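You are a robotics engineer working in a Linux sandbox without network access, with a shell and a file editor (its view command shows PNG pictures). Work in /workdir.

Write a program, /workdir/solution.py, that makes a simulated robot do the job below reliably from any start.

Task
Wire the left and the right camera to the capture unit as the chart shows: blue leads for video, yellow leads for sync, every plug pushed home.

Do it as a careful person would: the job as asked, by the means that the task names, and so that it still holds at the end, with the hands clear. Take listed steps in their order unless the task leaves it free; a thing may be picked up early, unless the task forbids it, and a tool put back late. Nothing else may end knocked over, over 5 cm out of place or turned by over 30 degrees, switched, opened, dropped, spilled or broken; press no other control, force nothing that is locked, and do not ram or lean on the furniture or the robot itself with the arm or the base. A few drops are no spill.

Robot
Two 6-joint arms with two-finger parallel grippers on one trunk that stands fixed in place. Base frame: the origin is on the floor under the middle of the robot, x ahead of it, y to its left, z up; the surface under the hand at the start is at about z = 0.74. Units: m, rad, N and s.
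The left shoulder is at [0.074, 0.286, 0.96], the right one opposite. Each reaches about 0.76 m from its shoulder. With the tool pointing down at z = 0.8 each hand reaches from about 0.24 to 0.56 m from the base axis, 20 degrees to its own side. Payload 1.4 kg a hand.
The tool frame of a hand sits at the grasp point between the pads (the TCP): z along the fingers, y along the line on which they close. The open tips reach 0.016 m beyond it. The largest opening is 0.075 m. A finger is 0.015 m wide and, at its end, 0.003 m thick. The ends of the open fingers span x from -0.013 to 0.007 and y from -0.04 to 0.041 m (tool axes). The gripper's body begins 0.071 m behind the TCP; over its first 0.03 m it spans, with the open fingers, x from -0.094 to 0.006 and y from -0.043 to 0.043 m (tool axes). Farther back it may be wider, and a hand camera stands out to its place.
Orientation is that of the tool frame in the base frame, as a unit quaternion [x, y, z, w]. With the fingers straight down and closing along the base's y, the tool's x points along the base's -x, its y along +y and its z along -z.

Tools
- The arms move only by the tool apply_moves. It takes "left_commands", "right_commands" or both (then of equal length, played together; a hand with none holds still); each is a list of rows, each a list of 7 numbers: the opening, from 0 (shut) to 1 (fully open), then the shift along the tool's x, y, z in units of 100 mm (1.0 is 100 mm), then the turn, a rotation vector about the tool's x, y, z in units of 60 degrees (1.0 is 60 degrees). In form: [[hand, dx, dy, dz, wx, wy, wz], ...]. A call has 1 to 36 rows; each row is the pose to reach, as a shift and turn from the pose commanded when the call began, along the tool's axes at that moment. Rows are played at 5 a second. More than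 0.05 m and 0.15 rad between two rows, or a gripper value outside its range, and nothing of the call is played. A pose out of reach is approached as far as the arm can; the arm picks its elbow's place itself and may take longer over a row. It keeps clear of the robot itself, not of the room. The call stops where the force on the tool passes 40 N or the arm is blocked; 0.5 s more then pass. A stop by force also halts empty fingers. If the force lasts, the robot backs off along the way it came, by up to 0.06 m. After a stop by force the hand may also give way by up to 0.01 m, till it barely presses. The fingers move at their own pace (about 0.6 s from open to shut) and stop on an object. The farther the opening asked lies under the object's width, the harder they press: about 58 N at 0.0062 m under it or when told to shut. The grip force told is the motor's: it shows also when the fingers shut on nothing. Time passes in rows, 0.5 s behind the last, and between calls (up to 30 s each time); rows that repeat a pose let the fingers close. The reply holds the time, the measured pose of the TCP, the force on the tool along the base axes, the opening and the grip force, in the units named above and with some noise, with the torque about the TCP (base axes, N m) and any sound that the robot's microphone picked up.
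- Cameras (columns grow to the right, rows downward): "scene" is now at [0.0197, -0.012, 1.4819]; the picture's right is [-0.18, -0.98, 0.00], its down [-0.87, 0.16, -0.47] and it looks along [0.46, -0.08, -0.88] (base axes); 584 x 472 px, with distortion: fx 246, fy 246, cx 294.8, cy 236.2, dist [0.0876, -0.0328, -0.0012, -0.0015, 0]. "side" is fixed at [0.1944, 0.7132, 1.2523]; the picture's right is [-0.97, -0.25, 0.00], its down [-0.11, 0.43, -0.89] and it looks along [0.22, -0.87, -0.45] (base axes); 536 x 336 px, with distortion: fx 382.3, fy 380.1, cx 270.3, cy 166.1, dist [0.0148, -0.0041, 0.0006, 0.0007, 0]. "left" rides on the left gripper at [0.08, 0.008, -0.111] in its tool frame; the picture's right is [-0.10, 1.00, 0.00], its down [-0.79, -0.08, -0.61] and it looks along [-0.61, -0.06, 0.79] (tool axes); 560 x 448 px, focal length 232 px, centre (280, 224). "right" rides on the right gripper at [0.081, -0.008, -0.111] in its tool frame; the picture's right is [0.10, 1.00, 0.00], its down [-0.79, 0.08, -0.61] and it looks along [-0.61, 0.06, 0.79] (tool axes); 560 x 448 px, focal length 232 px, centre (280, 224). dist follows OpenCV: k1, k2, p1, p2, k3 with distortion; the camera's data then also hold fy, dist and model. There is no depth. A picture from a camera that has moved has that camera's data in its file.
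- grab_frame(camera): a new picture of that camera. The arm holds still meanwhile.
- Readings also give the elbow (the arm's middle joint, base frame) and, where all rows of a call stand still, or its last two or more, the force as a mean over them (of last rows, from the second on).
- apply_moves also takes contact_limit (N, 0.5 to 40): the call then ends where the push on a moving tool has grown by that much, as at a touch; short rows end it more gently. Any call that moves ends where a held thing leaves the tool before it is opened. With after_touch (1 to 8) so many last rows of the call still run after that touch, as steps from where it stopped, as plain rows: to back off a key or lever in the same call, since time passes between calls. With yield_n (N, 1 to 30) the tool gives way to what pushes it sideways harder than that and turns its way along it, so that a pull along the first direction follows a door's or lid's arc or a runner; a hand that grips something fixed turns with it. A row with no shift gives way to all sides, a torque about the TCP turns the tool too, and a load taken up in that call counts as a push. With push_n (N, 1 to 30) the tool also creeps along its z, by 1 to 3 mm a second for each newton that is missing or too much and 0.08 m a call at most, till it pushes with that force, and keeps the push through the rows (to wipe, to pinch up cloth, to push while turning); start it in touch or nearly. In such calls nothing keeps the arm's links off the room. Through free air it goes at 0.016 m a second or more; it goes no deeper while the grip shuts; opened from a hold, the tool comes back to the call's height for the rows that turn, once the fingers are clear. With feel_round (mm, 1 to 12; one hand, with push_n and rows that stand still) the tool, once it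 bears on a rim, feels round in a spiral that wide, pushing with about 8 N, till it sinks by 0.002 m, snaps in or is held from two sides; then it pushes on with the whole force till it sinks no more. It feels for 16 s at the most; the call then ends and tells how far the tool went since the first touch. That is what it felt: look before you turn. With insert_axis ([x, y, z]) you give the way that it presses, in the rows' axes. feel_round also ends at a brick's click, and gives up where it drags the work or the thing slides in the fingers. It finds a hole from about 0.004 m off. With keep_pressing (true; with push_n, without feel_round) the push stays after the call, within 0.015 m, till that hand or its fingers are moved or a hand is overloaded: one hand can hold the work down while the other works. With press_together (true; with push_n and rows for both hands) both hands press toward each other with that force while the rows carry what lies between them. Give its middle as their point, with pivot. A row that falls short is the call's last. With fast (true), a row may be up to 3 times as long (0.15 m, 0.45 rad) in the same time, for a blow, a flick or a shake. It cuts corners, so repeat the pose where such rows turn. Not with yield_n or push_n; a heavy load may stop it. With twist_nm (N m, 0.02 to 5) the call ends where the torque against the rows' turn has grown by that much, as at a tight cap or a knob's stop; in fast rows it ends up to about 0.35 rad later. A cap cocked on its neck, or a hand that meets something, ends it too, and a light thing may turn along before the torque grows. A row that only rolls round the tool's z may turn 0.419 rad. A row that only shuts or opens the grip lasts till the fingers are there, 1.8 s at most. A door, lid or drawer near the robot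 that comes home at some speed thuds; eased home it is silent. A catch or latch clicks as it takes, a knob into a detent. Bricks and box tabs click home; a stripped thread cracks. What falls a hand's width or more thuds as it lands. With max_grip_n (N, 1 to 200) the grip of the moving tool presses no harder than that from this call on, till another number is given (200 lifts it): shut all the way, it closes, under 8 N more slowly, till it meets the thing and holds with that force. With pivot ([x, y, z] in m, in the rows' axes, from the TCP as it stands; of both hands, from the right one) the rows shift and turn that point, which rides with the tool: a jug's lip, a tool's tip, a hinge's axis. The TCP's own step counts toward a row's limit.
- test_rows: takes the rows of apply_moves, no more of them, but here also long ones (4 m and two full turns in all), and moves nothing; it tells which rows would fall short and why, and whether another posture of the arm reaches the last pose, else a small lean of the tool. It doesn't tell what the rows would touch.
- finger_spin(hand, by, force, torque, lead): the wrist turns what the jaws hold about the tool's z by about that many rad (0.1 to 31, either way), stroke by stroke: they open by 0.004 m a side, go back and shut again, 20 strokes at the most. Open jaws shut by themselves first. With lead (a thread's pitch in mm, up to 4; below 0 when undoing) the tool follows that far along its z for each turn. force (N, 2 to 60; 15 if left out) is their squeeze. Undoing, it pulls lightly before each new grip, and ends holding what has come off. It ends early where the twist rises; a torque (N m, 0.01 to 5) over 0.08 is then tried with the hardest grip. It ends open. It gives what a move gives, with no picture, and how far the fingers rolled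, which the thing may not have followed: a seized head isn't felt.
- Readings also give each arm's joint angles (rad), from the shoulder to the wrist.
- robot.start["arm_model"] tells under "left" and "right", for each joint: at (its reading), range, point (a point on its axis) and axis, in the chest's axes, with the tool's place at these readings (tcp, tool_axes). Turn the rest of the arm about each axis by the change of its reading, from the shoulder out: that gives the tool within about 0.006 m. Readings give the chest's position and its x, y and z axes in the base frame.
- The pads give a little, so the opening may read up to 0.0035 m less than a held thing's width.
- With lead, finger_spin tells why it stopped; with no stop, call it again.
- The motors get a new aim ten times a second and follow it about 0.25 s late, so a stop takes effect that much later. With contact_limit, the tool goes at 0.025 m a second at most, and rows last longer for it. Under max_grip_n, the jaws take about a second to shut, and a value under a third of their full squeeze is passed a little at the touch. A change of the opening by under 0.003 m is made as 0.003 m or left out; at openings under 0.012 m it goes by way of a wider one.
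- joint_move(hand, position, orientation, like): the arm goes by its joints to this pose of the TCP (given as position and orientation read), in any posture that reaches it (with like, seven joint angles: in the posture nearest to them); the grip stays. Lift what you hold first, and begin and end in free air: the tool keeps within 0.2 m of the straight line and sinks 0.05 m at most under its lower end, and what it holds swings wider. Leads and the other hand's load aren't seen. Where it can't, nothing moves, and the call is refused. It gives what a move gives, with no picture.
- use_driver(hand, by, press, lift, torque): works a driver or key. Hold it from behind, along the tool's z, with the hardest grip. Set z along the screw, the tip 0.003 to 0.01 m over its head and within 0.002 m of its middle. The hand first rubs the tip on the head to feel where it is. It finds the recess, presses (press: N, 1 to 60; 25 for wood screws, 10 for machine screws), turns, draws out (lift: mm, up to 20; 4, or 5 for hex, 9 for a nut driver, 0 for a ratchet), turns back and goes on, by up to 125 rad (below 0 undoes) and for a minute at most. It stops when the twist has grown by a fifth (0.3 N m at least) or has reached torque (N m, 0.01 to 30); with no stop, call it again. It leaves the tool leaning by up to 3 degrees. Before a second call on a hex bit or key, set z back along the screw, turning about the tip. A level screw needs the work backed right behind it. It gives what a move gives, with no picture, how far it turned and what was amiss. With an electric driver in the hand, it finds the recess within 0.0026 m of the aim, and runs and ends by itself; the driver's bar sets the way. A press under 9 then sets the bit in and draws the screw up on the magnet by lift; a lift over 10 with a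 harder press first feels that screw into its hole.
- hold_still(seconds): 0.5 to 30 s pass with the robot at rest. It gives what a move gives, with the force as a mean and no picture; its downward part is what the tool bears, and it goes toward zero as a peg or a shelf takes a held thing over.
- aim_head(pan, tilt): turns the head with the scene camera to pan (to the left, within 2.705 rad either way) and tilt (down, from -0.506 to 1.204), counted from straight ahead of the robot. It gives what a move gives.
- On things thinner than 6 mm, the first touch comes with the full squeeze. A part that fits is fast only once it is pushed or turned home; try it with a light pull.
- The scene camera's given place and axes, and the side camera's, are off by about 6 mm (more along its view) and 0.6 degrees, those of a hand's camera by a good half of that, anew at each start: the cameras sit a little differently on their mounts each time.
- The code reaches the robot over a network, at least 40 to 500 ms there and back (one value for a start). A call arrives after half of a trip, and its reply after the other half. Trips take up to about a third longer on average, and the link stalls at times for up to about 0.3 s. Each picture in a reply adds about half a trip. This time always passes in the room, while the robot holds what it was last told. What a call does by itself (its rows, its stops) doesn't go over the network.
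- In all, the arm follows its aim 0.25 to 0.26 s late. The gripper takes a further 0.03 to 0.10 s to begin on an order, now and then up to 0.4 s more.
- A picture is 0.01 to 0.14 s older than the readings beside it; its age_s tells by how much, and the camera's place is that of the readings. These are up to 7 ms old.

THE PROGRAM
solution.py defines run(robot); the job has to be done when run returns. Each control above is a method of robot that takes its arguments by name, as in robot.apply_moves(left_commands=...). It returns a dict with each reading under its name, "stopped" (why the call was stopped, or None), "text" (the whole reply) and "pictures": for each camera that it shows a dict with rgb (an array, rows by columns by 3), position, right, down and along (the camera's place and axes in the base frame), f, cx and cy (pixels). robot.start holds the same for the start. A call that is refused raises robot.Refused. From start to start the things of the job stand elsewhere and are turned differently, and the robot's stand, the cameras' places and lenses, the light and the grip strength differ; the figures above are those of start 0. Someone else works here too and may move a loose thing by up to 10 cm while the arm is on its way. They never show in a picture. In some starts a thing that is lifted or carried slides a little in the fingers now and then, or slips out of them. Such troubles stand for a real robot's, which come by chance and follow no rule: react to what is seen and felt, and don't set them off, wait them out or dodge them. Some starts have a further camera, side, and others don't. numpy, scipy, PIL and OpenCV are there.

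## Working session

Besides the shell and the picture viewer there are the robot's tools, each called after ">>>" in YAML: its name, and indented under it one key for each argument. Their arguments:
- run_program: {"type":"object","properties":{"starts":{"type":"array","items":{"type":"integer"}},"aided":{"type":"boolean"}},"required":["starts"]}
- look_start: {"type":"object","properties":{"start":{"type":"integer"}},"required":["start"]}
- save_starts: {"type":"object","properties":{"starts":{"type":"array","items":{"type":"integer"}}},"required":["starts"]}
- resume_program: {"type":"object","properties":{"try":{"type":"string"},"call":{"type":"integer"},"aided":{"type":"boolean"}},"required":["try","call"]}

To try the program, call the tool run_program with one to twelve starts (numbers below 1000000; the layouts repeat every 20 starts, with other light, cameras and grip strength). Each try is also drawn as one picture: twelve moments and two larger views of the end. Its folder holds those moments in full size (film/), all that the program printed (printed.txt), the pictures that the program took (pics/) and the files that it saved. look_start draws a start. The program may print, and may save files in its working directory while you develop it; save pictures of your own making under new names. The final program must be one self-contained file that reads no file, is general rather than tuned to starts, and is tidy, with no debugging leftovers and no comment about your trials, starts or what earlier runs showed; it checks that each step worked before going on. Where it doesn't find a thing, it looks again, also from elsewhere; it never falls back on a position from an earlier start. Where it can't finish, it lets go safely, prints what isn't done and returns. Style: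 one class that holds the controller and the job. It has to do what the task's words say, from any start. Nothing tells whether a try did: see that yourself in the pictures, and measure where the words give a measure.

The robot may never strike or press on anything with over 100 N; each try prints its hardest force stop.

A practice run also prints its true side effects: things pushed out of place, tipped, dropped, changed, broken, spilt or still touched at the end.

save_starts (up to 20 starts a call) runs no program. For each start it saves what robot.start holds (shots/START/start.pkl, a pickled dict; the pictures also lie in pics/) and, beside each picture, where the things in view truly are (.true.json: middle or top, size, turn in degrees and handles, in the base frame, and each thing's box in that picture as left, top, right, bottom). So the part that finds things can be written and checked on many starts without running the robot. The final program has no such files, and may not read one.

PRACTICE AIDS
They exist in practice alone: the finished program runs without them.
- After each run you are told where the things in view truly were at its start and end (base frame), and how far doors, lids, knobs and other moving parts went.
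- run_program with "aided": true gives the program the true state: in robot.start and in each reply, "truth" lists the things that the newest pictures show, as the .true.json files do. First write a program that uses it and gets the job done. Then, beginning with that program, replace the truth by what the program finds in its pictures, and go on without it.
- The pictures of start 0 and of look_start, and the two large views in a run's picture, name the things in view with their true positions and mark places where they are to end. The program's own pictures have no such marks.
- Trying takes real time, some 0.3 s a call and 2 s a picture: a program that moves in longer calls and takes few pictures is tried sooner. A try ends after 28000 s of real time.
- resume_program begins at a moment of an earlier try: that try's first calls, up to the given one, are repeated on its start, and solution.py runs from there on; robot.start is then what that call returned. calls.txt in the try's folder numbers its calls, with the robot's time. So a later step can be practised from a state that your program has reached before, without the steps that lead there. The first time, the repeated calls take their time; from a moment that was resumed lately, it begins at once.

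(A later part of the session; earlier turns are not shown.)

```bash
cd /workdir; cat runs/011_start0/trace.txt | cut -c1-200; ls runs/011_start0
```

```text
26 SURVEY 0 0 c11 by208 pp | 0 c7 by208 pp | 1 c11 by91 pp | 1 c9 by91 pp
26 PLUG IN ('camera', 'right', 1) right 0 0.0284 [ 386. -390.  747.] -90.0
30 hover 54 1.0 [ -2.6  -0.6   0.7   2.  -11.4  -1.7]
31 touch 0.003 [-3.4 -1.   1.6  1.2  5.8 -5.6] [-1.4  1.1  8.4]
32 down 47 0.9592 [  2.7  -0.4  -0.2  -0.1 -16.2   0.6] [-0.2 -2.9  0. ]
33 shut 0.0126
35 held 40 0.8 [  0.1  -0.    0.2   0.9 -11.1  -3.7]
35 slid 40 0.7843 [  0.8   0.   -0.1   0.2 -16.7  -2.5]
37 held 39 0.78 [  0.2  -0.    0.2   0.4 -12.6  -1.9]
37 slid 39 0.78 [  0.5   0.    0.1   0.6 -18.5  -2.1]
39 stroke [0. 0.] [-13.6  -1.2  -0.8] [ 0.5 -0.4 -0.9] [ 1.1 -0.1 -0.3] [-6.1 -0.2  6. ]
41 held 43 0.86 [  0.1   0.2   0.1  -0.1 -10.5   4.8]
41 slid 46 0.902 [  2.7   0.3  -0.7   0.3 -32.7   3.5]
43 stroke [0. 0.] [-16.4   2.7  -5.5] [-0.3  0.8 -2.9] [-0.9  0.9 -4.3] [-3.9 -0.3  1.8]
45 held 40 0.8 [  0.    0.1   0.3   0.4 -11.5   2.8]
45 slid 40 0.8163 [ -0.5   0.1   0.4   0.1 -14.5   2.7]
47 stroke [0.  1.8] [-15.5   1.8  -3.2] [0.8 0.3 0.4] [2.4 0.8 0.4] [-3.  -0.7  0.5]
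49 held 46 0.92 [  0.1   0.1   0.3   1.  -18.8   3.5]
49 slid 46 0.92 [ -0.    0.1   0.3   1.2 -17.2   3.2]
51 stroke [ 0.  -1.8] [-15.5   1.   -4.1] [-0.   0.1 -1.8] [ 0.5  0.3 -1.4] [-7.2 -0.5  3.9]
53 held 40 0.8 [  0.2   0.1   0.3   0.7 -19.7   2.3]
53 slid 42 0.84 [  2.9   0.3  -0.6  -0.1 -47.4  -0.7]
55 stroke [1.8 0. ] [-16.2   4.   -4. ] [-0.3  3.9 -1.9] [-0.3  4.2 -1.8] [-3.7 -0.2 -0.1]
57 held 42 0.84 [ -0.    0.    0.2   0.6 -12.1   2.3]
57 slid 42 0.84 [-1.3 -0.   0.7  1.2 -5.7  2.6]
59 stroke [-1.8  0. ] [-16.6  -0.9  -3.8] [-0.1 -2.8 -1.2] [-0.1 -2.9 -1.5] [-7.8  0.3  0.9]
61 held 41 0.82 [  0.1   0.    0.2   0.1 -10.   -0.4]
61 slid 44 0.88 [  3.    0.2  -0.7  -0.5 -48.3  -1.9]
63 stroke [0.  3.5] [-15.6   0.8   1.5] [-0.2  0.1  3.2] [-0.3  0.   3.1] [-4.4 -0.3  0.7]
65 held 45 0.9 [  0.2   0.2   0.2   0.8 -13.    4.3]
65 slid 45 0.9 [  0.4   0.2   0.1   1.  -14.4   4.3]
67 stroke [ 0.  -3.5] [-16.    1.9  -5.9] [-0.3 -0.  -3.5] [-0.4 -0.1 -5.2] [-5.1 -0.1  0.6]
68 SETBACK the plug does not go into the right camera's sync socket
83 SURVEY 1 0 c15 by210 pp | 0 c6 by210 pp | 1 c12 by111 pp | 1 c11 by111 pp
83 PLUG IN ('camera', 'left', 1) left -10 0.0308 [370. 232. 747.] 90.0
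86 hover 58 1.0 [-2.2  4.1 -0.3 -7.1 22.8 36.5]
87 touch 0.003 [-1.9  2.1  0.1  3.8  6.6 -2.9] [-0.7  0.4  7.1]
88 down 48 0.9796 [ -1.3  -0.5  -0.1   1.7 -30.2   7.6] [ 4.2  2.3 -0. ]
90 touch 0.003 [-0.7  2.3  0.3  2.2  7.8 -1.8] [-2.7  3.2  4. ]
91 down 52 1.0 [  1.6  -0.4  -0.4   1.4  39.5 -17.2] [1.6 0.4 0. ]
92 shut 0.0126
94 held 35 0.7143 [  0.4  -0.    0.7   1.2 -15.1 -14.2]
94 slid 37 0.74 [  5.7  -0.4  -0.6   0.6 -70.8  -6.2]
96 held 32 0.6531 [  0.3  -0.1   0.8   0.5 -19.2 -14.5]
96 slid 33 0.6735 [  0.8  -0.1   0.6   0.1 -23.  -13.8]
98 stroke [0. 0.] [-12.9   0.4  -0.9] [-1.7  0.5 -0.2] [5.1 0.4 0.8] [-5.   1.1  3.2]
99 push 22 [ -3.   -0.8   0.8 -10.1 -10.9  -0.5] True
110 SURVEY 2 0 c28 by213 pp | 0 c6 by213 pp | 1 c11 by122 pp | 1 c18 by122 Sp
110 PLUG IN ('unit', 'left', 1) right 0 0.0284 [ 409.5 -283.9  747. ] -84.0
113 hover 54 1.0 [-2.9  0.1  0.2  2.7 19.6  3.3]
114 touch 0.003 [-4.2 -1.2  1.1 -4.3 12.2 -2.9] [-1.  -1.2  8.2]
115 down 35 1.0 [ 0.5  0.6 -0.3 -4.8  3.6  3. ] [ 1.7 -4.7  0. ]
116 shut 0.0122
118 held 38 0.7755 [  0.4  -0.    0.9   0.2 -18.6   6.6]
118 slid 40 0.8 [  1.1   0.    0.7  -0.2 -23.2   8.1]
120 held 33 0.6875 [  0.4  -0.    0.8  -0.3 -10.5   4.7]
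120 slid 35 0.7292 [  1.6   0.1   0.5  -0.4 -27.    4.7]
122 stroke [0. 0.] [-13.   -0.1  -0.9] [-1.3  0.2 -0.6] [5.1 0.1 0.6] [-3.6 -1.4  2.5]
123 push 22 [ -2.2   0.3   0.5  11.8 -14.2  -2.8] True
134 SURVEY 3 0 c6 by217 pp | 0 c24 by217 pp | 1 c11 by188 pp | 1 c21 by188 SS
134 PLUG IN ('camera', 'left', 0) left -10 0.0336 [337.5 227.9 747. ] 84.0
137 hover 67 1.0 [ 0.6  2.   0.6 23.5 -9.5 34.6]
138 touch 0.003 [-4.   1.2  2.2  4.8 12.8 -8.1] [-1.5 -1.2  9.1]
139 down 41 0.8039 [ 1.  -1.6 -1.  -3.8 15.7 -9.5] [ 2.6  4.7 -0.1]
140 shut 0.0151
142 held 38 0.623 [ 1.3  0.   0.4 13.  27.2 -3.9]
142 slid 54 0.8852 [  5.6  -0.3  -0.7  22.3 -19.5  -3.6]
144 held 38 0.623 [ 1.2  0.1  0.6  3.2 15.2 -1.9]
144 slid 51 0.8226 [  4.9  -0.1  -0.5   3.9 -21.7   1.4]
146 stroke [0. 0.] [-12.5  -1.7  -0.5] [ 3.2 -0.4  0. ] [ 6.5 -0.4 -0.4] [-2.  -1.4  0.1]
147 push 22 [ -1.8  -0.6  -0.4  -4.5 -18.7   4.5] False
149 push 29 [  3.1  -0.1  -0.2  -8.7 -35.5   9.2] True
160 SURVEY 4 0 c7 by494 pp | 0 c32 by494 Sp | 1 c15 by156 pp | 1 c22 by156 SS
160 PLUG IN ('camera', 'right', 1) right 0 0.0284 [ 379.7 -392.8  747. ] -66.0
163 hover 54 1.0 [ -2.4  -1.    0.2   1.4   5.  -64.8]
164 touch 0.003 [-2.   4.4  1.8  3.3  2.9 -8.4] [ 0.6 -0.5  2.5]
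165 down 42 0.8936 [ 0.8  0.7 -0.9 -1.7 -7.4 -5.4] [-3.1 -0.9  0. ]
166 shut 0.0126
168 held 32 0.6957 [ 0.1 -0.   0.1 -0.5  2.6 -3.7]
168 slid 37 0.7872 [-0.8 -0.1  0.5 -0.6 -1.5 -8.4]
170 held 36 0.766 [  0.3   0.1   0.2  -1.2 -14.9  -1.7]
170 slid 40 0.8333 [  4.3   0.3  -1.1   0.7 -56.3  -3.9]
172 stroke [0. 0.] [-6.   1.9  8.5] [-0.7  3.7  1.4] [-0.6  3.8  1.2] [-4.   0.   1.5]
174 held 38 0.7917 [  0.4   0.1   0.2  -0.5 -29.4  -2.5]
174 slid 39 0.7091 [   0.4    0.1    0.5    0.4 -161.6  -10.4]
176 stroke [0. 0.] [-14.2   4.9   1.6] [-1.   3.2  0.8] [-0.9  3.1  0.8] [-3.4  1.8 -0.3]
178 held 37 0.7872 [  0.3   0.2   0.1  -1.  -14.8  -3.5]
178 slid 38 0.8085 [  4.8   0.4  -1.2  -1.2 -43.    1.9]
180 stroke [0.  1.8] [-14.5   2.4   2. ] [-0.5 -0.7  2. ] [3.6 0.  0.9] [-3.3  1.6 -0.4]
182 held 35 0.7447 [  0.    0.1   0.3  -0.6 -19.3  -5.3]
182 slid 38 0.8085 [ -1.9   0.    0.9  -0.4 -22.5 -10. ]
184 stroke [ 0.  -1.8] [-14.6   2.5  -0.2] [1.5 0.7 0.4] [6.7 0.  0.4] [-6.3  1.  -0.3]
185 push 22 [ -0.6   0.2   0.7  -5.1 -25.5  -2.6] True
196 SURVEY 5 0 c31 by546 pS | 0 c7 by546 pp | 1 c22 by429 SS | 1 c15 by429 Sp
196 PLUG IN ('unit', 'right', 1) right 0 0.0214 [359.7  46.8 747. ] 66.0
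199 hover 52 0.963 [-2.6  1.9  1.2  4.9 19.4 44.2]
200 touch 0.003 [ 2.   4.1  3.3 -4.1  2.  -3.1] [-0.5 -0.1  1.6]
201 down 38 1.0 [ 0.7  0.4 -1.1 -0.1 22.1  3.5] [ 7.2 -0.7  0.3]
203 touch 0.003 [ 2.8  2.4  1.6 -0.2 -0.6 -8. ] [-1.2 -0.3  3.9]
204 down 30 0.9091 [ -0.1   0.3  -0.5  -1.  -14.8 -10. ] [10.1 -1.9  0.3]
206 touch 0.003 [ 2.3  2.1  2.3  2.1  6.9 -5.1] [0.3 1.  2.2]
207 down 28 0.7568 [  0.8  -0.2  -1.    0.7  31.9 -15.1] [ 8.9 -1.   0.5]
208 SETBACK the fingers do not land on the plug
219 SURVEY 6 0 c30 by544 pS | 0 c7 by544 pp | 1 c24 by440 SS | 1 c15 by440 Sp
219 PLUG IN ('unit', 'right', 1) right 10 0.0238 [357.7  44.8 747. ] 66.0
222 hover 54 1.0 [-0.5  0.1  1.5 -9.  38.5 57.4]
223 touch 0.003 [ 1.3  1.4  1.4 -7.5  5.3 -6. ] [-0.7  0.2  2. ]
224 down 40 0.9524 [-0.4  0.6 -0.1 -0.2  7.2 11.6] [ 2.  -1.2  0.1]
225 shut 0.0122
227 held 33 0.7021 [ 0.4 -0.1  0.8 -0.3 -6.8 11.3]
227 slid 42 0.875 [   8.2    0.3   -1.1   -0.5 -110.     1.9]
229 held 28 0.5957 [  0.6  -0.1   0.9  -0.3 -24.8  12.4]
229 slid 44 0.898 [  10.5    0.3   -1.6    0.5 -140.7    1.9]
231 stroke [0. 0.] [-9.9  4.9  3.3] [4.  1.8 3.6] [4.4 1.6 3.6] [-3.4 -0.1  0.9]
232 push 22 [-8.6  1.7  3.2  5.8  4.3  2.1] False
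234 push 29 [-8.7  0.8  3.3  5.1  5.4  0.8] False
236 push 36 [ -8.5  -0.1   8.4  11.  -12.7  -1.2] False
238 pull 6 [-8.2 -2.8  0.9]
240 held 29 0.617 [ 0.6 -0.   0.6  0.1 -7.4 11.7]
240 slid 44 0.9167 [   9.4    0.3   -1.6   -0.  -120.5    3. ]
242 stroke [0. 0.] [-16.2  -0.5  -6.4] [-2.  -5.1 -6.8] [ 3.5 -3.9 -4.3] [-2.6 -1.7  1.5]
244 held 28 0.5957 [ 0.6 -0.   0.6  0.  -6.4 15.6]
244 slid 42 0.875 [  10.     0.3   -1.8   -0.1 -119.6    4. ]
246 stroke [0.  1.8] [-13.2  -0.2  -2.2] [ 0.8 -0.7 -2.3] [ 5.   0.4 -0.5] [-1.4 -0.6  0.1]
247 push 22 [ -1.8   0.   -0.4   7.3 -18.9   0.3] False
249 push 29 [ -0.8  -1.1   0.1   7.8 -20.9  -2.6] False
251 push 36 [ -0.8  -1.3   0.3  13.7 -38.6  -2.8] False
253 pull 6 [12.2 -1.3  0.8]
255 pull 11 [ -3.9  -3.2 -12.3]
257 held 28 0.6087 [ 0.6 -0.   0.2  0.   0.4 11.1]
257 slid 43 0.9149 [  8.5   0.3  -1.8   0.4 -82.8   5.5]
259 stroke [ 0.  -1.8] [-13.5   0.6  -4.4] [-2.8 -2.2 -8.7] [ 3.4 -1.7 -5.3] [-3.2  0.4  1.1]
261 held 29 0.6304 [ 0.5 -0.   0.3  0.5  0.6 11.9]
261 slid 42 0.875 [   8.9    0.3   -1.8    0.1 -100.5    3.5]
263 stroke [1.8 0. ] [-13.4   2.   -2.1] [ 1.8  2.1 -2.9] [ 6.6  0.4 -0.5] [-2.7 -0.2  1.6]
264 push 22 [ -1.4   1.5  -0.8   4.3 -18.9   1.6] False
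266 push 29 [  0.3  -0.2   0.    2.4 -24.2  -3.8] False
268 push 36 [  0.3  -0.9   0.    8.2 -40.9  -5.2] False
270 pull 6 [12.9 -1.1  0.3]
272 pull 11 [-1.  -1.1 -9.4]
274 held 31 0.6596 [  0.5   0.    0.6   0.5 -16.3  12.8]
274 slid 42 0.875 [  7.2   0.2  -1.1  -0.1 -94.1   3.7]
276 stroke [-1.8  0. ] [-12.4  -0.5  -0. ] [-1.1 -1.6 -4.3] [ 3.4 -0.6 -0.8] [-2.9  0.2  1.8]
278 held 31 0.6596 [ 0.5 -0.1  0.5  0.2 -8.  11.4]
278 slid 40 0.8333 [  5.1   0.1  -0.7   0.4 -56.    5.8]
280 stroke [0.  3.5] [-15.5   1.2   2.3] [-1.  -1.5  0.9] [ 0.4 -1.4  1.1] [-3.8 -0.6  0.3]
282 held 31 0.6596 [  0.5  -0.    0.4   1.3 -18.4  16.3]
282 slid 43 0.8958 [   8.4    0.4   -1.5   -0.4 -111.6    7.4]
284 stroke [ 0.  -3.5] [-13.6   0.6  -6. ] [ 1.7  0.7 -4.8] [ 2.6  1.1 -4.5] [-5.  -0.4 -0.2]
285 SETBACK the plug does not go into the right camera's sync socket on the unit
299 SURVEY 7 0 c6 by538 pp | 0 c30 by538 Sp | 1 c25 by468 SS | 1 c16 by468 Sp
299 TUG ('unit', 'left', 0) left 0 35 [ 313.5 -257.9  747. ] [328.2  61.6 740. ] [ 2.  39.9  0.   0.   0.   0. ]
303 cable 0.4082795 0.008
303 SETBACK a video cable is no longer where it was seen
315 SURVEY 8 0 c7 by541 pp | 0 c31 by541 Sp | 1 c21 by496 SS | 1 c14 by496 Sp
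315 TUG ('unit', 'left', 0) left 0 10 [ 313.5 -259.9  747. ] [329.2  61.3 740. ] [ 3.4 39.9  0.   0.   0.   0. ]
319 cable 0.4855539 -0.001
319 SETBACK a video cable is no longer where it was seen
331 SURVEY 9 0 c7 by546 pp | 0 c31 by546 Sp | 1 c21 by503 SS | 1 c14 by503 Sp
331 TUG ('unit', 'left', 0) right 180 35 [ 313.5 -259.9  747. ] [328.6  61.1 740. ] [ 2.  39.9  0.   0.   0.   0. ]
335 cable 0.82626534 0.0
336 touch 0.003 [ -3.5  -3.2   0.6 -14.6  18.   -2.9] [ 0.1 -4.7 10.5]
337 shut 0.0032
351 SURVEY 10 0 c7 by625 pp | 0 c48 by625 Sp | 1 c31 by1082 SS | 1 c33 by1082 SH
351 TUG ('unit', 'left', 0) left 0 35 [ 313.5 -225.9  747. ] [294.3 -67.1 740. ] [ 6.2 39.5  0.   0.   0.   0. ]
355 cable 0.75262386 0.0
356 touch 0.003 [ 3.8 -6.3  9.9 -7.9  2.6  6.4] [-0.3  0.8  1.5]
356 SETBACK the fingers came down on something
368 SURVEY 11 0 c7 by636 pp | 0 c25 by636 Sp | 1 c23 by514 SS | 1 c13 by514 Sp
368 PLUG IN ('unit', 'right', 1) right 10 0.0308 [350.9  43.7 747. ] 78.0
372 hover 53 1.0 [-2.7 -0.4  0.7 -1.3 37.3 12.9]
373 touch 0.003 [-3.9 -3.7  0.7 -6.8 20.3  0.4] [-2.1 -2.2  8.4]
374 down 45 1.0 [-1.2 -0.2 -0.2  1.  -2.7  8.2] [-3.2  3.5 -0.1]
375 shut 0.0126
378 held 33 0.7174 [  0.3   0.2  -0.3  -0.7 -29.9   2.7]
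378 slid 40 0.8511 [  5.2   0.4  -1.6  -0.5 -68.1   3.7]
380 held 34 0.7234 [  0.3   0.2  -0.3  -1.3 -37.2  -4.4]
380 slid 38 0.76 [  1.5   0.3  -0.6   0.4 -52.9  -7.9]
382 stroke [0. 0.] [-15.5   0.2  -5.9] [-1.8 -1.4 -5. ] [-1.7 -1.5 -5.5] [-4.8 -0.4  0.6]
384 held 33 0.7333 [  0.2   0.2  -0.2  -0.3 -42.9  -3.8]
384 slid 38 0.8085 [  6.4   0.4  -1.9  -0.4 -88.4  -0.3]
386 stroke [0. 0.] [-16.2  -2.6  -5.9] [-2.1 -0.8 -3.5] [-2.  -0.7 -3.7] [-5.5 -1.5  0.7]
388 held 30 0.6667 [ 0.2  0.1 -0.2 -0.8  3.9  7.6]
388 slid 34 0.6296 [   1.7    0.1    0.1    0.6 -300.9  -12.6]
390 stroke [0.  1.8] [-16.2  -1.1  -1.8] [-2.  -2.7 -1.3] [-2.  -2.7 -1.5] [-4.4  0.1  1.6]
392 held 35 0.7609 [  0.1   0.1  -0.2  -0.7 -26.3  -4.5]
392 slid 39 0.8298 [  3.3   0.2  -1.1  -0.4 -53.1  -3.4]
394 stroke [ 0.  -1.8] [-15.9  -0.1  -3.5] [-1.9  0.5 -3.8] [-1.7  0.1 -4.2] [-3.5 -0.3  0.9]
396 held 35 0.7447 [  0.2   0.1  -0.3  -0.6 -35.6  -3. ]
396 slid 38 0.8085 [  4.9   0.3  -1.5  -0.  -65.    1.6]
398 stroke [1.8 0. ] [-15.4   0.9  -1.6] [-0.6 -0.7  0.2] [ 1.8 -0.8  0.6] [-5.2  0.   0.6]
400 held 33 0.7021 [  0.2  -0.   -0.2  -1.3 -39.6  -9.4]
400 slid 35 0.6604 [   0.5   -0.     0.     1.1 -197.8  -18.4]
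402 stroke [-1.8  0. ] [-16.5  -2.4  -2.6] [-0.3 -0.7  0.5] [ 0.9 -0.2  0.5] [-4.  -0.9  1.4]
404 held 33 0.7174 [  0.1   0.1  -0.4  -0.5 -14.2  -5.2]
404 slid 34 0.5763 [   0.8    0.1   -0.1    2.2 -227.9  -11.2]
406 stroke [0.  3.5] [-14.6  -0.    2.4] [-1.5 -0.7  1.9] [ 5.3 -0.2  1.1] [-2.4  0.3 -1.3]
407 push 22 [-6.1 -0.3  0.9 -1.7 -3.1 -1.8] False
409 push 29 [ -1.4  -0.8   2.1  -0.1 -21.4  -7.1] True
420 SURVEY 12 0 c24 by718 pS | 0 c7 by718 pp | 1 c19 by126 SS | 1 c23 by126 SS
420 TUG ('unit', 'left', 0) right 0 10 [ 324.9 -225.7  747. ] [ 311.4 -167.5  740. ] [20.8 60.5  0.   0.   0.   0. ]
423 cable 0.7830411 0.002
424 touch 0.003 [-5.9 -2.5  1.2 -8.  21.3  3.9] [-2.  -2.1 10.6]
425 shut 0.0029
439 SURVEY 13 0 c16 by1218 pS | 0 c7 by1218 pp | 1 c30 by158 SS | 1 c21 by158 SS
439 PLUG IN ('unit', 'left', 0) right 0 0.0312 [ 359.4 -164.4  747. ] -48.0
442 hover 62 0.9841 [  1.8  -0.2  -0.2  20.3  14.6 -52.4]
443 touch 0.003 [ -5.2  -4.2   2.3 -14.5  24.9   7.1] [-7.3 -2.8  9.9]
444 down 33 0.7857 [ 0.7 -1.6 -0.6 25.9 26.8 -7. ] [ 3.5 -4.8  0.4]
446 touch 0.003 [ -2.5  -4.9  -0.2 -20.1   9.2  -1.7] [-0.1  0.1  5.6]
447 down 40 0.8889 [ 2.4 -1.1 -1.1 14.4 -1.7  7.8] [ 1.2 -3.6  0.2]
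448 shut 0.0151
450 held 45 0.7377 [  0.8  -0.1   0.6   1.3 -39.6  -9.5]
450 slid 53 0.8833 [  3.8   0.1  -0.1  10.6 -66.4  -6.9]
452 held 44 0.7213 [  0.6  -0.2   0.5  10.8 -35.5 -10.4]
452 slid 53 0.8413 [  3.9  -0.2  -0.2  11.9 -66.3 -12.4]
454 stroke [0. 0.] [-12.9  -1.9  -2.3] [ 1.3 -0.8 -1.3] [ 6.7 -0.1  0.6] [-3.5 -2.5  1.7]
455 push 22 [ -2.    2.5  -0.   20.1 -11.7   0.5] True
466 SURVEY 14 0 c7 by1411 pp | 0 c21 by1411 SS | 1 c25 by129 SS | 1 c21 by129 SS
466 PLUG IN ('camera', 'right', 0) right 20 0.036 [ 206.5 -297.9  747. ] -96.0
469 SETBACK the right arm was stopped
480 SURVEY 15 0 c7 by1412 pp | 0 c21 by1412 SS | 1 c19 by148 SS | 1 c25 by148 SS
480 PLUG IN ('camera', 'right', 0) right 20 0.036 [ 206.5 -297.9  747. ] -96.0
483 SETBACK the right arm was stopped
calls.txt
film
film.png
log.pkl
map00.png
map01.png
map02.png
map03.png
map04.png
map05.png
map06.png
map07.png
map08.png
map09.png
map10.png
map11.png
map12.png
map13.png
map14.png
map15.png
pics
printed.txt
solution.py
states.pkl
trace.txt
```

```bash
cd /workdir; for s in 1 ; do echo == $s; grep -v ' slid ' runs/011_start$s/trace.txt | cut -c1-170; done
```

```text
== 1
26 SURVEY 0 0 c6 by2131 pp | 0 c16 by2131 pp | 1 c16 by160 pp | 1 c18 by160 pp
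26 PLUG IN ('camera', 'left', 0) left -10 0.0336 [404.5 375.9 747. ] 96.0
30 hover 59 0.8939 [ -2.2  -1.8  -1.5  -0.6 -10.7 -29.4]
31 touch 0.003 [-3.2  0.5 -0.4  0.8  5.9  3.8] [-1.7 -0.1  5.9]
32 down 46 0.8364 [ 2.1  0.1 -1.3 22.5 15.8 11.6] [ 0.6  2.8 -0.1]
33 shut 0.0151
35 held 43 0.7167 [  0.9  -0.5   0.5  16.2   0.3 -18.8]
37 held 44 0.7097 [  0.5  -0.5   0.9 -11.7  10.1 -19.4]
39 stroke [0. 0.] [-14.5  -2.   -1.6] [ 2.4 -0.4 -1.1] [ 7.3 -0.  -0.5] [-4.4  0.6  2.6]
40 push 22 [ -4.8   0.2  -0.3   2.4 -12.8   1.5] False
42 push 29 [ -4.6   0.3  -0.4   2.8 -15.7   1.8] False
44 push 36 [ -4.5   0.3   0.3   2.4 -35.4   1.7] False
46 pull 6 [8.2 0.3 0.2]
48 pull 11 [ 7.8  0.3 -0.1]
50 pull 16 [ -9.2   0.6 -15.6]
52 held 45 0.7377 [  0.9  -0.2   0.6   9.6 -12.2  -3.9]
54 stroke [0. 0.] [-13.8   0.2  -2.5] [ 2.7 -0.9 -0.6] [ 5.5 -0.8 -0.5] [-2.9 -1.1  1.8]
55 push 22 [ -4.3  -0.7  -0.5  -3.1 -12.   -4. ] False
57 push 29 [ -3.5  -0.6  -0.1  -3.1 -15.9  -3.6] False
59 push 36 [ -3.5  -0.2  -0.   -3.1 -31.5  -2.8] False
61 pull 6 [ 9.3 -0.2  0.2]
63 pull 11 [ 9.  -0.7 -0.1]
65 pull 16 [ 8.4 -0.6 -0.5]
67 held 41 0.6721 [  0.4  -0.2   0.6 -16.5  -3.8 -12.1]
69 stroke [0.  1.8] [ 6.9 -0.2  0.1] [ 2.8  0.1 -0.1] [ 2.5  0.  -0. ] [-0.3 -0.2 -2.9]
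71 held 38 0.6129 [  0.4  -0.3   0.9 -23.3 -15.4 -12.8]
73 stroke [ 0.  -1.8] [-15.1  -0.   -4.7] [ 1.   0.3 -2.6] [ 1.6 -0.4 -1.8] [-3.8 -0.1  0.8]
75 held 40 0.6452 [  0.8  -0.5   0.8  14.3 -32.5 -10.8]
77 stroke [1.8 0. ] [-12.3  -0.1  -1.7] [2.9 1.5 0.4] [ 2.6  1.2 -3. ] [-4.1 -0.7  1.1]
79 held 41 0.6833 [ 0.7 -0.1  0.4 -5.7 -8.   0.1]
81 stroke [-1.8  0. ] [-18.3   1.7  -3.4] [ 2.1 -0.  -1.6] [ 7.6 -0.2 -0.4] [-1.8  0.6  1.2]
82 push 22 [ -3.5  -0.4  -0.9   4.5 -14.4   3.6] False
84 push 29 [ -1.6  -0.1  -0.2   5.8 -24.3   4.6] False
86 push 36 [ -1.2  -0.1  -0.3   5.5 -39.9   4.5] False
88 pull 6 [11.8 -0.1  0.2]
90 pull 11 [11.5 -0.1 -0.1]
92 pull 16 [11.2 -0.1 -0.2]
94 held 33 0.5593 [  0.2  -0.4  -0.2   7.9  29.3 -11.1]
96 stroke [0.  3.5] [10.1 -0.5  0.1] [10.1 -0.4  0.8] [10.  -0.3  0.8] [  7.6   0.4 -11.6]
97 push 22 [ -2.8  -0.7   0.9  -2.1 -13.2  -4.3] False
99 push 29 [ -3.2   0.2  -0.3  -2.3 -14.1  -2.2] False
101 push 36 [ -2.3   0.2  -0.4  -2.4 -35.7  -2.3] False
103 pull 6 [10.6  0.2 -0.4]
105 pull 11 [10.6  0.2 -0.3]
107 pull 16 [10.6  0.2 -0.3]
109 held 38 0.6441 [  0.4  -0.8  -0.4  16.2  32.2 -25.6]
111 stroke [ 0.  -3.5] [ 9.6 -1.   0.8] [10.2 -0.7 -0.5] [10.2 -0.4 -0.5] [-2.4 -0.7  1.5]
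112 push 22 [ -1.6  -0.5  -0.4  -2.5 -22.1  -4.8] False
114 push 29 [ -1.1  -0.5  -0.1  -2.5 -25.4  -4.9] False
116 push 36 [ -0.7  -0.2   0.   -1.2 -44.2  -4. ] False
118 pull 6 [12.2 -0.3  0.4]
120 pull 11 [12.1 -0.3  0.4]
122 pull 16 [12.1 -0.3  0.4]
123 SETBACK the plug does not go into the left camera's video socket
137 SURVEY 1 0 c6 by1425 pp | 0 c14 by1425 pp | 1 c17 by163 pp | 1 c24 by163 pp
137 PLUG IN ('camera', 'left', 0) left -10 0.0336 [410.9 379.7 747. ] 78.0
140 hover 55 0.873 [-4.9  0.6 -1.5 28.9 67.3  6.6]
141 touch 0.003 [-4.2  1.6  0.   6.2 17.1 -3.5] [-2.8 -0.4  6.8]
142 down 38 0.76 [ 3.2  0.3 -1.5  6.7 16.  -7.1] [ 0.2  3.2 -0.1]
143 shut 0.0151
145 held 35 0.625 [ 0.7 -0.   0.3 -5.1 14.9  4.3]
147 held 30 0.5357 [  0.4  -0.6   0.6  -5.9   4.2 -19. ]
149 stroke [0. 0.] [-11.5  -0.6  -0.5] [-0.1  0.7 -2.3] [-0.1  0.9 -2.4] [-5.4  1.   2.8]
151 held 33 0.6 [  0.7  -0.4   0.5  14.6   8.6 -11.6]
153 stroke [0. 0.] [-10.6   0.1  -4.1] [ 2.2 -1.2 -0.2] [ 5.4 -1.1 -0.5] [-2.8 -0.7  0.5]
154 push 22 [ -2.   -1.7  -0.2  -2.6 -21.   -7. ] False
156 push 29 [  0.6  -1.4  -0.2  -2.7 -30.1  -6.3] False
158 push 36 [  3.9  -1.   -0.1  -4.1 -59.6  -5.8] True
169 SURVEY 2 0 c6 by1924 pp | 0 c22 by1924 pS | 1 c18 by163 pp | 1 c25 by163 pp
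169 PLUG IN ('unit', 'left', 0) right 10 0.0266 [ 438.3 -105.3  747. ] -72.0
172 hover 65 0.9848 [ -3.2  -7.8  -2.5  -0.4  36.6 -55.6]
173 touch 0.003 [ -1.    2.7  -1.2   6.4  40.1 -15.2] [2.  2.7 4.9]
174 touch 0.006 [ -0.9   2.7  -1.5   5.8  38.6 -14.5] [3.2 2.1 3. ]
175 down 44 0.8462 [  0.7   0.2  -1.3 -13.2 -13.2  -6.7] [-2.1 -0.2  0. ]
176 shut 0.015
178 held 33 0.5593 [ 0.5  0.   0.5  5.3 19.1 22.2]
180 held 34 0.5862 [ 0.6 -0.   0.5  4.6 21.8 15.4]
182 stroke [0. 0.] [-10.2   0.4   1.9] [ 5.  -1.6 -0.8] [ 6.5 -0.7 -0.7] [-0.6 -0.4  1.2]
183 push 22 [ -6.    0.3  -2.    1.2  38.4 -25.3] False
184 push 29 [ -6.4  -0.3  -4.8   4.5  35.9 -25.6] False
186 push 36 [ -5.1   0.2  -1.4  27.1  24.8 -54.2] False
188 pull 6 [-1.1 -4.1 -5.9]
190 held 27 0.4576 [  1.3   0.2   0.4 -14.5   4.8  -1.2]
192 stroke [0. 0.] [-13.8  -6.2 -12.3] [1.4 3.  6.3] [4.7 2.  7.9] [-2.8 -3.8 -0.3]
193 push 22 [-8.4  1.5  4.7  9.2 -5.1 11.2] False
194 push 29 [-8.3  1.5  4.9  7.  -5.3 15.1] False
196 push 36 [ -5.9   0.   12.   11.6 -10.8  10.1] False
198 pull 6 [-1.4 -3.6  6.1]
200 held 33 0.5593 [  1.3   0.2   0.3 -14.3  10.8  -0.8]
202 stroke [0.  1.8] [-11.3  -6.  -13.7] [1.4 3.3 7.2] [6.1 1.9 7.8] [-5.7 -6.3 -0.2]
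203 push 22 [-6.7  1.5  7.   7.9 -2.6  7.7] False
204 push 29 [-6.8  1.2  6.   2.9 -2.3 15. ] False
206 push 36 [-5.   0.1 11.4  7.3 -6.  11.6] False
208 pull 6 [ 1.  -2.1  5.9]
210 held 37 0.6379 [  1.4   0.1   0.4 -14.   13.3  -5.1]
212 stroke [ 0.  -1.8] [-15.1  -6.6 -15.8] [ 1.6  2.  -3.5] [ 9.8  3.2 -0.9] [ 0.6 -1.4  1.7]
213 push 22 [ -1.3   3.5  -1.2  15.7 -17.8   3.4] False
214 push 29 [  2.    4.   -1.4  22.4 -28.9   1. ] True
225 SURVEY 3 0 c16 by1543 pp | 0 c30 by1543 SS | 1 c38 by161 pp | 1 c29 by161 pp
225 PLUG IN ('camera', 'right', 1) right 10 0.0308 [ 352.5 -265.9  747. ] -96.0
229 hover 58 1.0 [ 0.2 -1.3  1.7 -1.7 19.5 15.9]
230 touch 0.003 [-0.2 -1.7  2.  -7.9 -0.9 -0. ] [ 0.2 -0.3  4.5]
231 down 51 0.9808 [-1.2  0.4 -0.3  1.1 -0.2 10.5] [ 3.4 -0.1  0. ]
233 touch 0.003 [-3.7 -2.8  0.4 -3.9  7.7 -4.6] [-0.7 -1.4  5.2]
234 down 46 1.0 [ 1.8  1.  -0.2  1.2 -1.2  2.4] [ 3.4 -3.9  0.1]
236 touch 0.003 [-1.1 -0.8  0.   3.7  2.3 -3.6] [-0.3 -0.5  5.4]
237 down 51 1.0 [ 1.7  0.3 -0.2  4.3  0.3  3.5] [-0.1 -1.1  0. ]
238 shut 0.0124
240 held 28 0.5957 [ 0.4 -0.   0.7  0.2  1.1 25.1]
242 held 22 0.4583 [  0.5   0.1   0.7   1.  -24.    8.4]
244 stroke [0. 0.] [-5.5  3.8 -1.8] [2.7 0.9 0.5] [5.4 0.5 1.9] [-2.5  0.7  1.5]
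245 push 22 [-7.4  0.4  0.8  8.8 -6.6  6.8] False
247 push 29 [  0.1   0.9   1.4  13.2 -35.4   3.9] False
249 push 36 [ -0.    0.6   1.   15.9 -47.4   3.6] False
251 pull 6 [13.   0.3  1.6]
253 pull 11 [13.   0.3  1.6]
255 pull 16 [ -3.2  -0.9 -14.6]
257 held 24 0.5106 [ 0.4 -0.3 -0.2 -0.  20.4 -4.8]
259 stroke [0. 0.] [-19.1  -2.2  -1.4] [-1.2 -1.2  0.4] [-0.9 -1.2  0.3] [-6.6  0.  11.1]
261 held 26 0.5652 [ 0.4 -0.1 -0.   0.5  6.   3.2]
263 stroke [0.  1.8] [-13.8  -0.6  -2.7] [-2.3  1.9 -0.9] [-2.3  1.5 -1.2] [-2.8  0.6  1. ]
265 held 28 0.6222 [ 0.3 -0.2  0.1  0.4  9.5  2.1]
267 stroke [ 0.  -1.8] [-15.   -3.5  -5. ] [-2.9 -0.8 -5.1] [-2.6 -1.1 -5.2] [-5.  -0.3  1.3]
269 held 25 0.5319 [  0.4   0.    0.1   1.2 -14.3  -0. ]
271 stroke [1.8 0. ] [-14.4   0.1  -2.7] [-2.6  2.7 -0.7] [-2.5  2.6 -2. ] [-3.9 -0.1  1.2]
273 held 25 0.5319 [ 0.5 -0.   0.   0.3 17.7 -3.4]
275 stroke [-1.8  0. ] [-14.5  -2.8  -4.1] [-2.3 -2.2 -0.6] [-2.2 -2.2 -0.8] [-5.7 -0.1  0.6]
277 held 29 0.617 [ 0.4  0.   0.1 -0.6  5.4 12.2]
279 stroke [0.  3.5] [-14.   -2.7   2.1] [-2.3 -0.6  3.2] [-1.7 -0.5  2.7] [-4.2 -0.3  0.1]
281 held 25 0.5435 [ 0.4 -0.1  0.1  0.   7.7 16.9]
283 stroke [ 0.  -3.5] [-6.1 -1.8 -6.9] [2.9 1.2 0.4] [5.3 1.6 0.9] [-3.5 -0.3  0.8]
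284 push 22 [-6.2  0.5  0.5  8.7 -9.6  3.6] False
286 push 29 [  1.1   1.4   0.5  12.1 -36.4   1.5] False
288 push 36 [  2.2   1.4   0.7  15.2 -50.8   0.9] False
290 pull 6 [14.6  1.2  0.9]
292 pull 11 [10.8  0.5 -0.4]
294 pull 16 [ -2.9   1.6 -16.2]
295 SETBACK the plug does not go into the right camera's sync socket
309 SURVEY 4 0 c9 by1786 pp | 0 c27 by1786 SS | 1 c31 by84 pp | 1 c25 by84 pp
309 PLUG IN ('camera', 'right', 1) right 10 0.0308 [ 356.9 -269.7  747. ] -78.0
312 hover 58 1.0 [-2.9 -0.3  1.9 -0.4 17.4 25.5]
313 touch 0.003 [ -0.7  -4.    2.3 -13.5  -2.1  -3.4] [-1.6 -0.3  7.4]
314 down 49 1.0 [-0.9  0.1 -0.4  0.5  1.9  5.1] [ 5.4 -1.5  0. ]
316 touch 0.003 [-1.1 -2.4  0.3 -3.7 -1.4 -4.6] [-0.3 -2.1  5.9]
317 down 47 0.9792 [ 3.   0.9 -0.2  1.5 -7.1  2.3] [ 1.4 -1.8  0. ]
318 shut 0.0122
320 held 31 0.6596 [  0.5  -0.1   0.7   0.9 -10.8   3.3]
322 held 27 0.5625 [  0.5  -0.    0.6   0.7 -10.3   6.8]
324 stroke [0. 0.] [-8.9  3.2 -1. ] [3.9 0.7 0.3] [6.3 0.8 0.4] [-3.4 -0.2  1.9]
325 push 22 [ -1.2   0.6   0.1  12.2 -21.5   3.6] False
327 push 29 [  3.5   0.9   0.3  15.5 -39.1   1.9] True
338 SURVEY 5 0 c8 by1833 pp | 0 c28 by1833 SS | 1 c33 by541 pp | 1 c28 by541 pS
338 PLUG IN ('unit', 'right', 1) left 0 0.0284 [358.9 215.7 747. ] 78.0
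341 hover 70 0.9333 [ -4.   -0.    1.8  -5.9 100.1 -49.3]
342 touch 0.003 [-15.1  48.   23.2 -18.5  24.3 162.2] [-1.7  1.8  1.5]
342 SETBACK the fingers came down on something
354 SURVEY 6 0 c9 by1678 pp | 0 c28 by1678 SS | 1 c29 by487 pS | 1 c34 by487 pp
354 PLUG IN ('unit', 'right', 1) left -10 0.0308 [358.9 215.7 747. ] 78.0
357 hover 73 0.9481 [ -3.1  -0.6   1.5  13.6  73.9 -63.4]
358 touch 0.003 [-17.5  49.6  22.2 -12.2  39.  162. ] [-2.2  2.3  1. ]
358 SETBACK the fingers came down on something
369 SURVEY 7 0 c9 by1695 pp | 0 c29 by1695 SS | 1 c32 by483 pp | 1 c29 by483 Sp
369 PLUG IN ('unit', 'right', 1) left -20 0.0332 [358.9 215.7 747. ] 78.0
372 hover 75 0.974 [ -2.6  -0.1   1.5  -1.2  62.4 -72.4]
373 touch 0.003 [-16.7  48.5  23.   -7.4  30.9 161.8] [-1.8  2.1  1.3]
373 SETBACK the fingers came down on something
384 SURVEY 8 0 c9 by1777 pp | 0 c29 by1777 SS | 1 c34 by483 pp | 1 c29 by483 pS
384 PLUG IN ('unit', 'right', 1) right 10 0.0308 [358.9 215.7 747. ] 78.0
388 hover 53 0.9815 [ -1.8  -1.    0.2  -4.6  56.8 -16.5]
389 touch 0.003 [-0.6  1.1  3.   7.7 -3.2  0.5] [-0.8  0.6  2.6]
390 down 7 0.14 [  0.8  -0.9   0.   -1.5   4.3 -23. ] [5.3 2.5 0.3]
390 SETBACK a sync plug is not between the fingers
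401 SURVEY 9 0 c11 by1623 pp | 0 c48 by1623 SS | 1 c35 by1229 pp | 1 c51 by1229 SH
401 TUG ('unit', 'right', 1) right 0 35 [347.6 199.2 746.9] [320.6  63.2 740. ] [-67.5 -89.3   0.    0.    0.    0. ]
404 cable 0.7485458 -0.002
405 touch 0.003 [-2.3 -2.5  1.1 -7.9  7.   2.2] [-1.7 -1.5  6.3]
406 shut 0.0026
420 SURVEY 10 0 c10 by1855 pp | 0 c27 by1855 SS | 1 c20 by807 pS | 1 c34 by807 pp
420 TUG ('unit', 'right', 1) right 0 35 [291.7 118.8 747. ] [261.2  49.6 740. ] [  4.6 -87.9   0.    0.    0.    0. ]
423 cable 0.77362585 -0.001
424 touch 0.003 [-1.1 -0.9  0.9 -2.3  0.3  2. ] [-0.6 -1.1  7.5]
425 shut 0.0024
439 SURVEY 11 0 c10 by1828 pp | 0 c27 by1828 SS | 1 c36 by598 pp | 1 c23 by598 Sp
439 TUG ('unit', 'right', 1) right 0 35 [293.   30.1 747. ] [247.3 -58.8 740. ] [ 30.9 -56.    0.    0.    0.    0. ]
442 cable 0.7763205 -0.001
443 touch 0.003 [ -4.   -4.3   1.2 -11.3   7.8  -1.2] [-7.  -4.9 21.6]
444 shut 0.0027
458 SURVEY 12 0 c12 by1799 pp | 0 c28 by1799 SS | 1 c18 by397 pS | 1 c32 by397 pp
458 TUG ('unit', 'right', 1) right 0 35 [313.3 -21.8 747. ] [252.  -66.6 740. ] [   2. -112.    0.    0.    0.    0.]
461 cable 0.55202585 0.0
463 SETBACK the right arm was stopped
474 SURVEY 13 0 c12 by1787 pp | 0 c28 by1787 SS | 1 c20 by393 pS | 1 c35 by393 pp
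474 TUG ('unit', 'right', 1) right 0 10 [313.3 -21.8 747. ] [252.  -66.7 740. ] [   9.8 -111.6    0.     0.     0.     0. ]
477 cable 0.7772031 0.002
478 touch 0.003 [-1.5 -1.4  1.4 -2.5  5.9  1.7] [-1.   0.4  9.7]
479 shut 0.0031
493 SURVEY 14 0 c9 by1762 pp | 0 c28 by1762 SS | 1 c36 by8 pp | 1 c18 by8 pS
493 PLUG IN ('unit', 'right', 1) right -20 0.0332 [ 320.8 -140.3  747. ] 24.0
496 hover 49 0.8448 [-3.7  0.8  0.3  1.3 25.7 89.1]
498 SETBACK the right arm was stopped
509 SURVEY 15 0 c10 by1793 pp | 0 c30 by1793 SS | 1 c37 by8 pp | 1 c18 by8 pS
509 RESTAGE ('unit', 'right', 1) right -15 10 [ 320.8 -140.3  747. ] 24.0 [12.7 33.   0.   0.   0.   0. ]
512 hover 51 0.8793 [ 3.5  0.9  1.   7.5 59.  52.5]
513 touch 0.003 [-2.2 -1.7  1.9 -4.2  6.9 -1.7] [ 0.6 -1.8 10.1]
514 down 54 0.9 [ -1.5  -1.    0.1  -3.4  72.3 -51. ] [-0.5 -0.5 -0.1]
515 shut 0.0128
```

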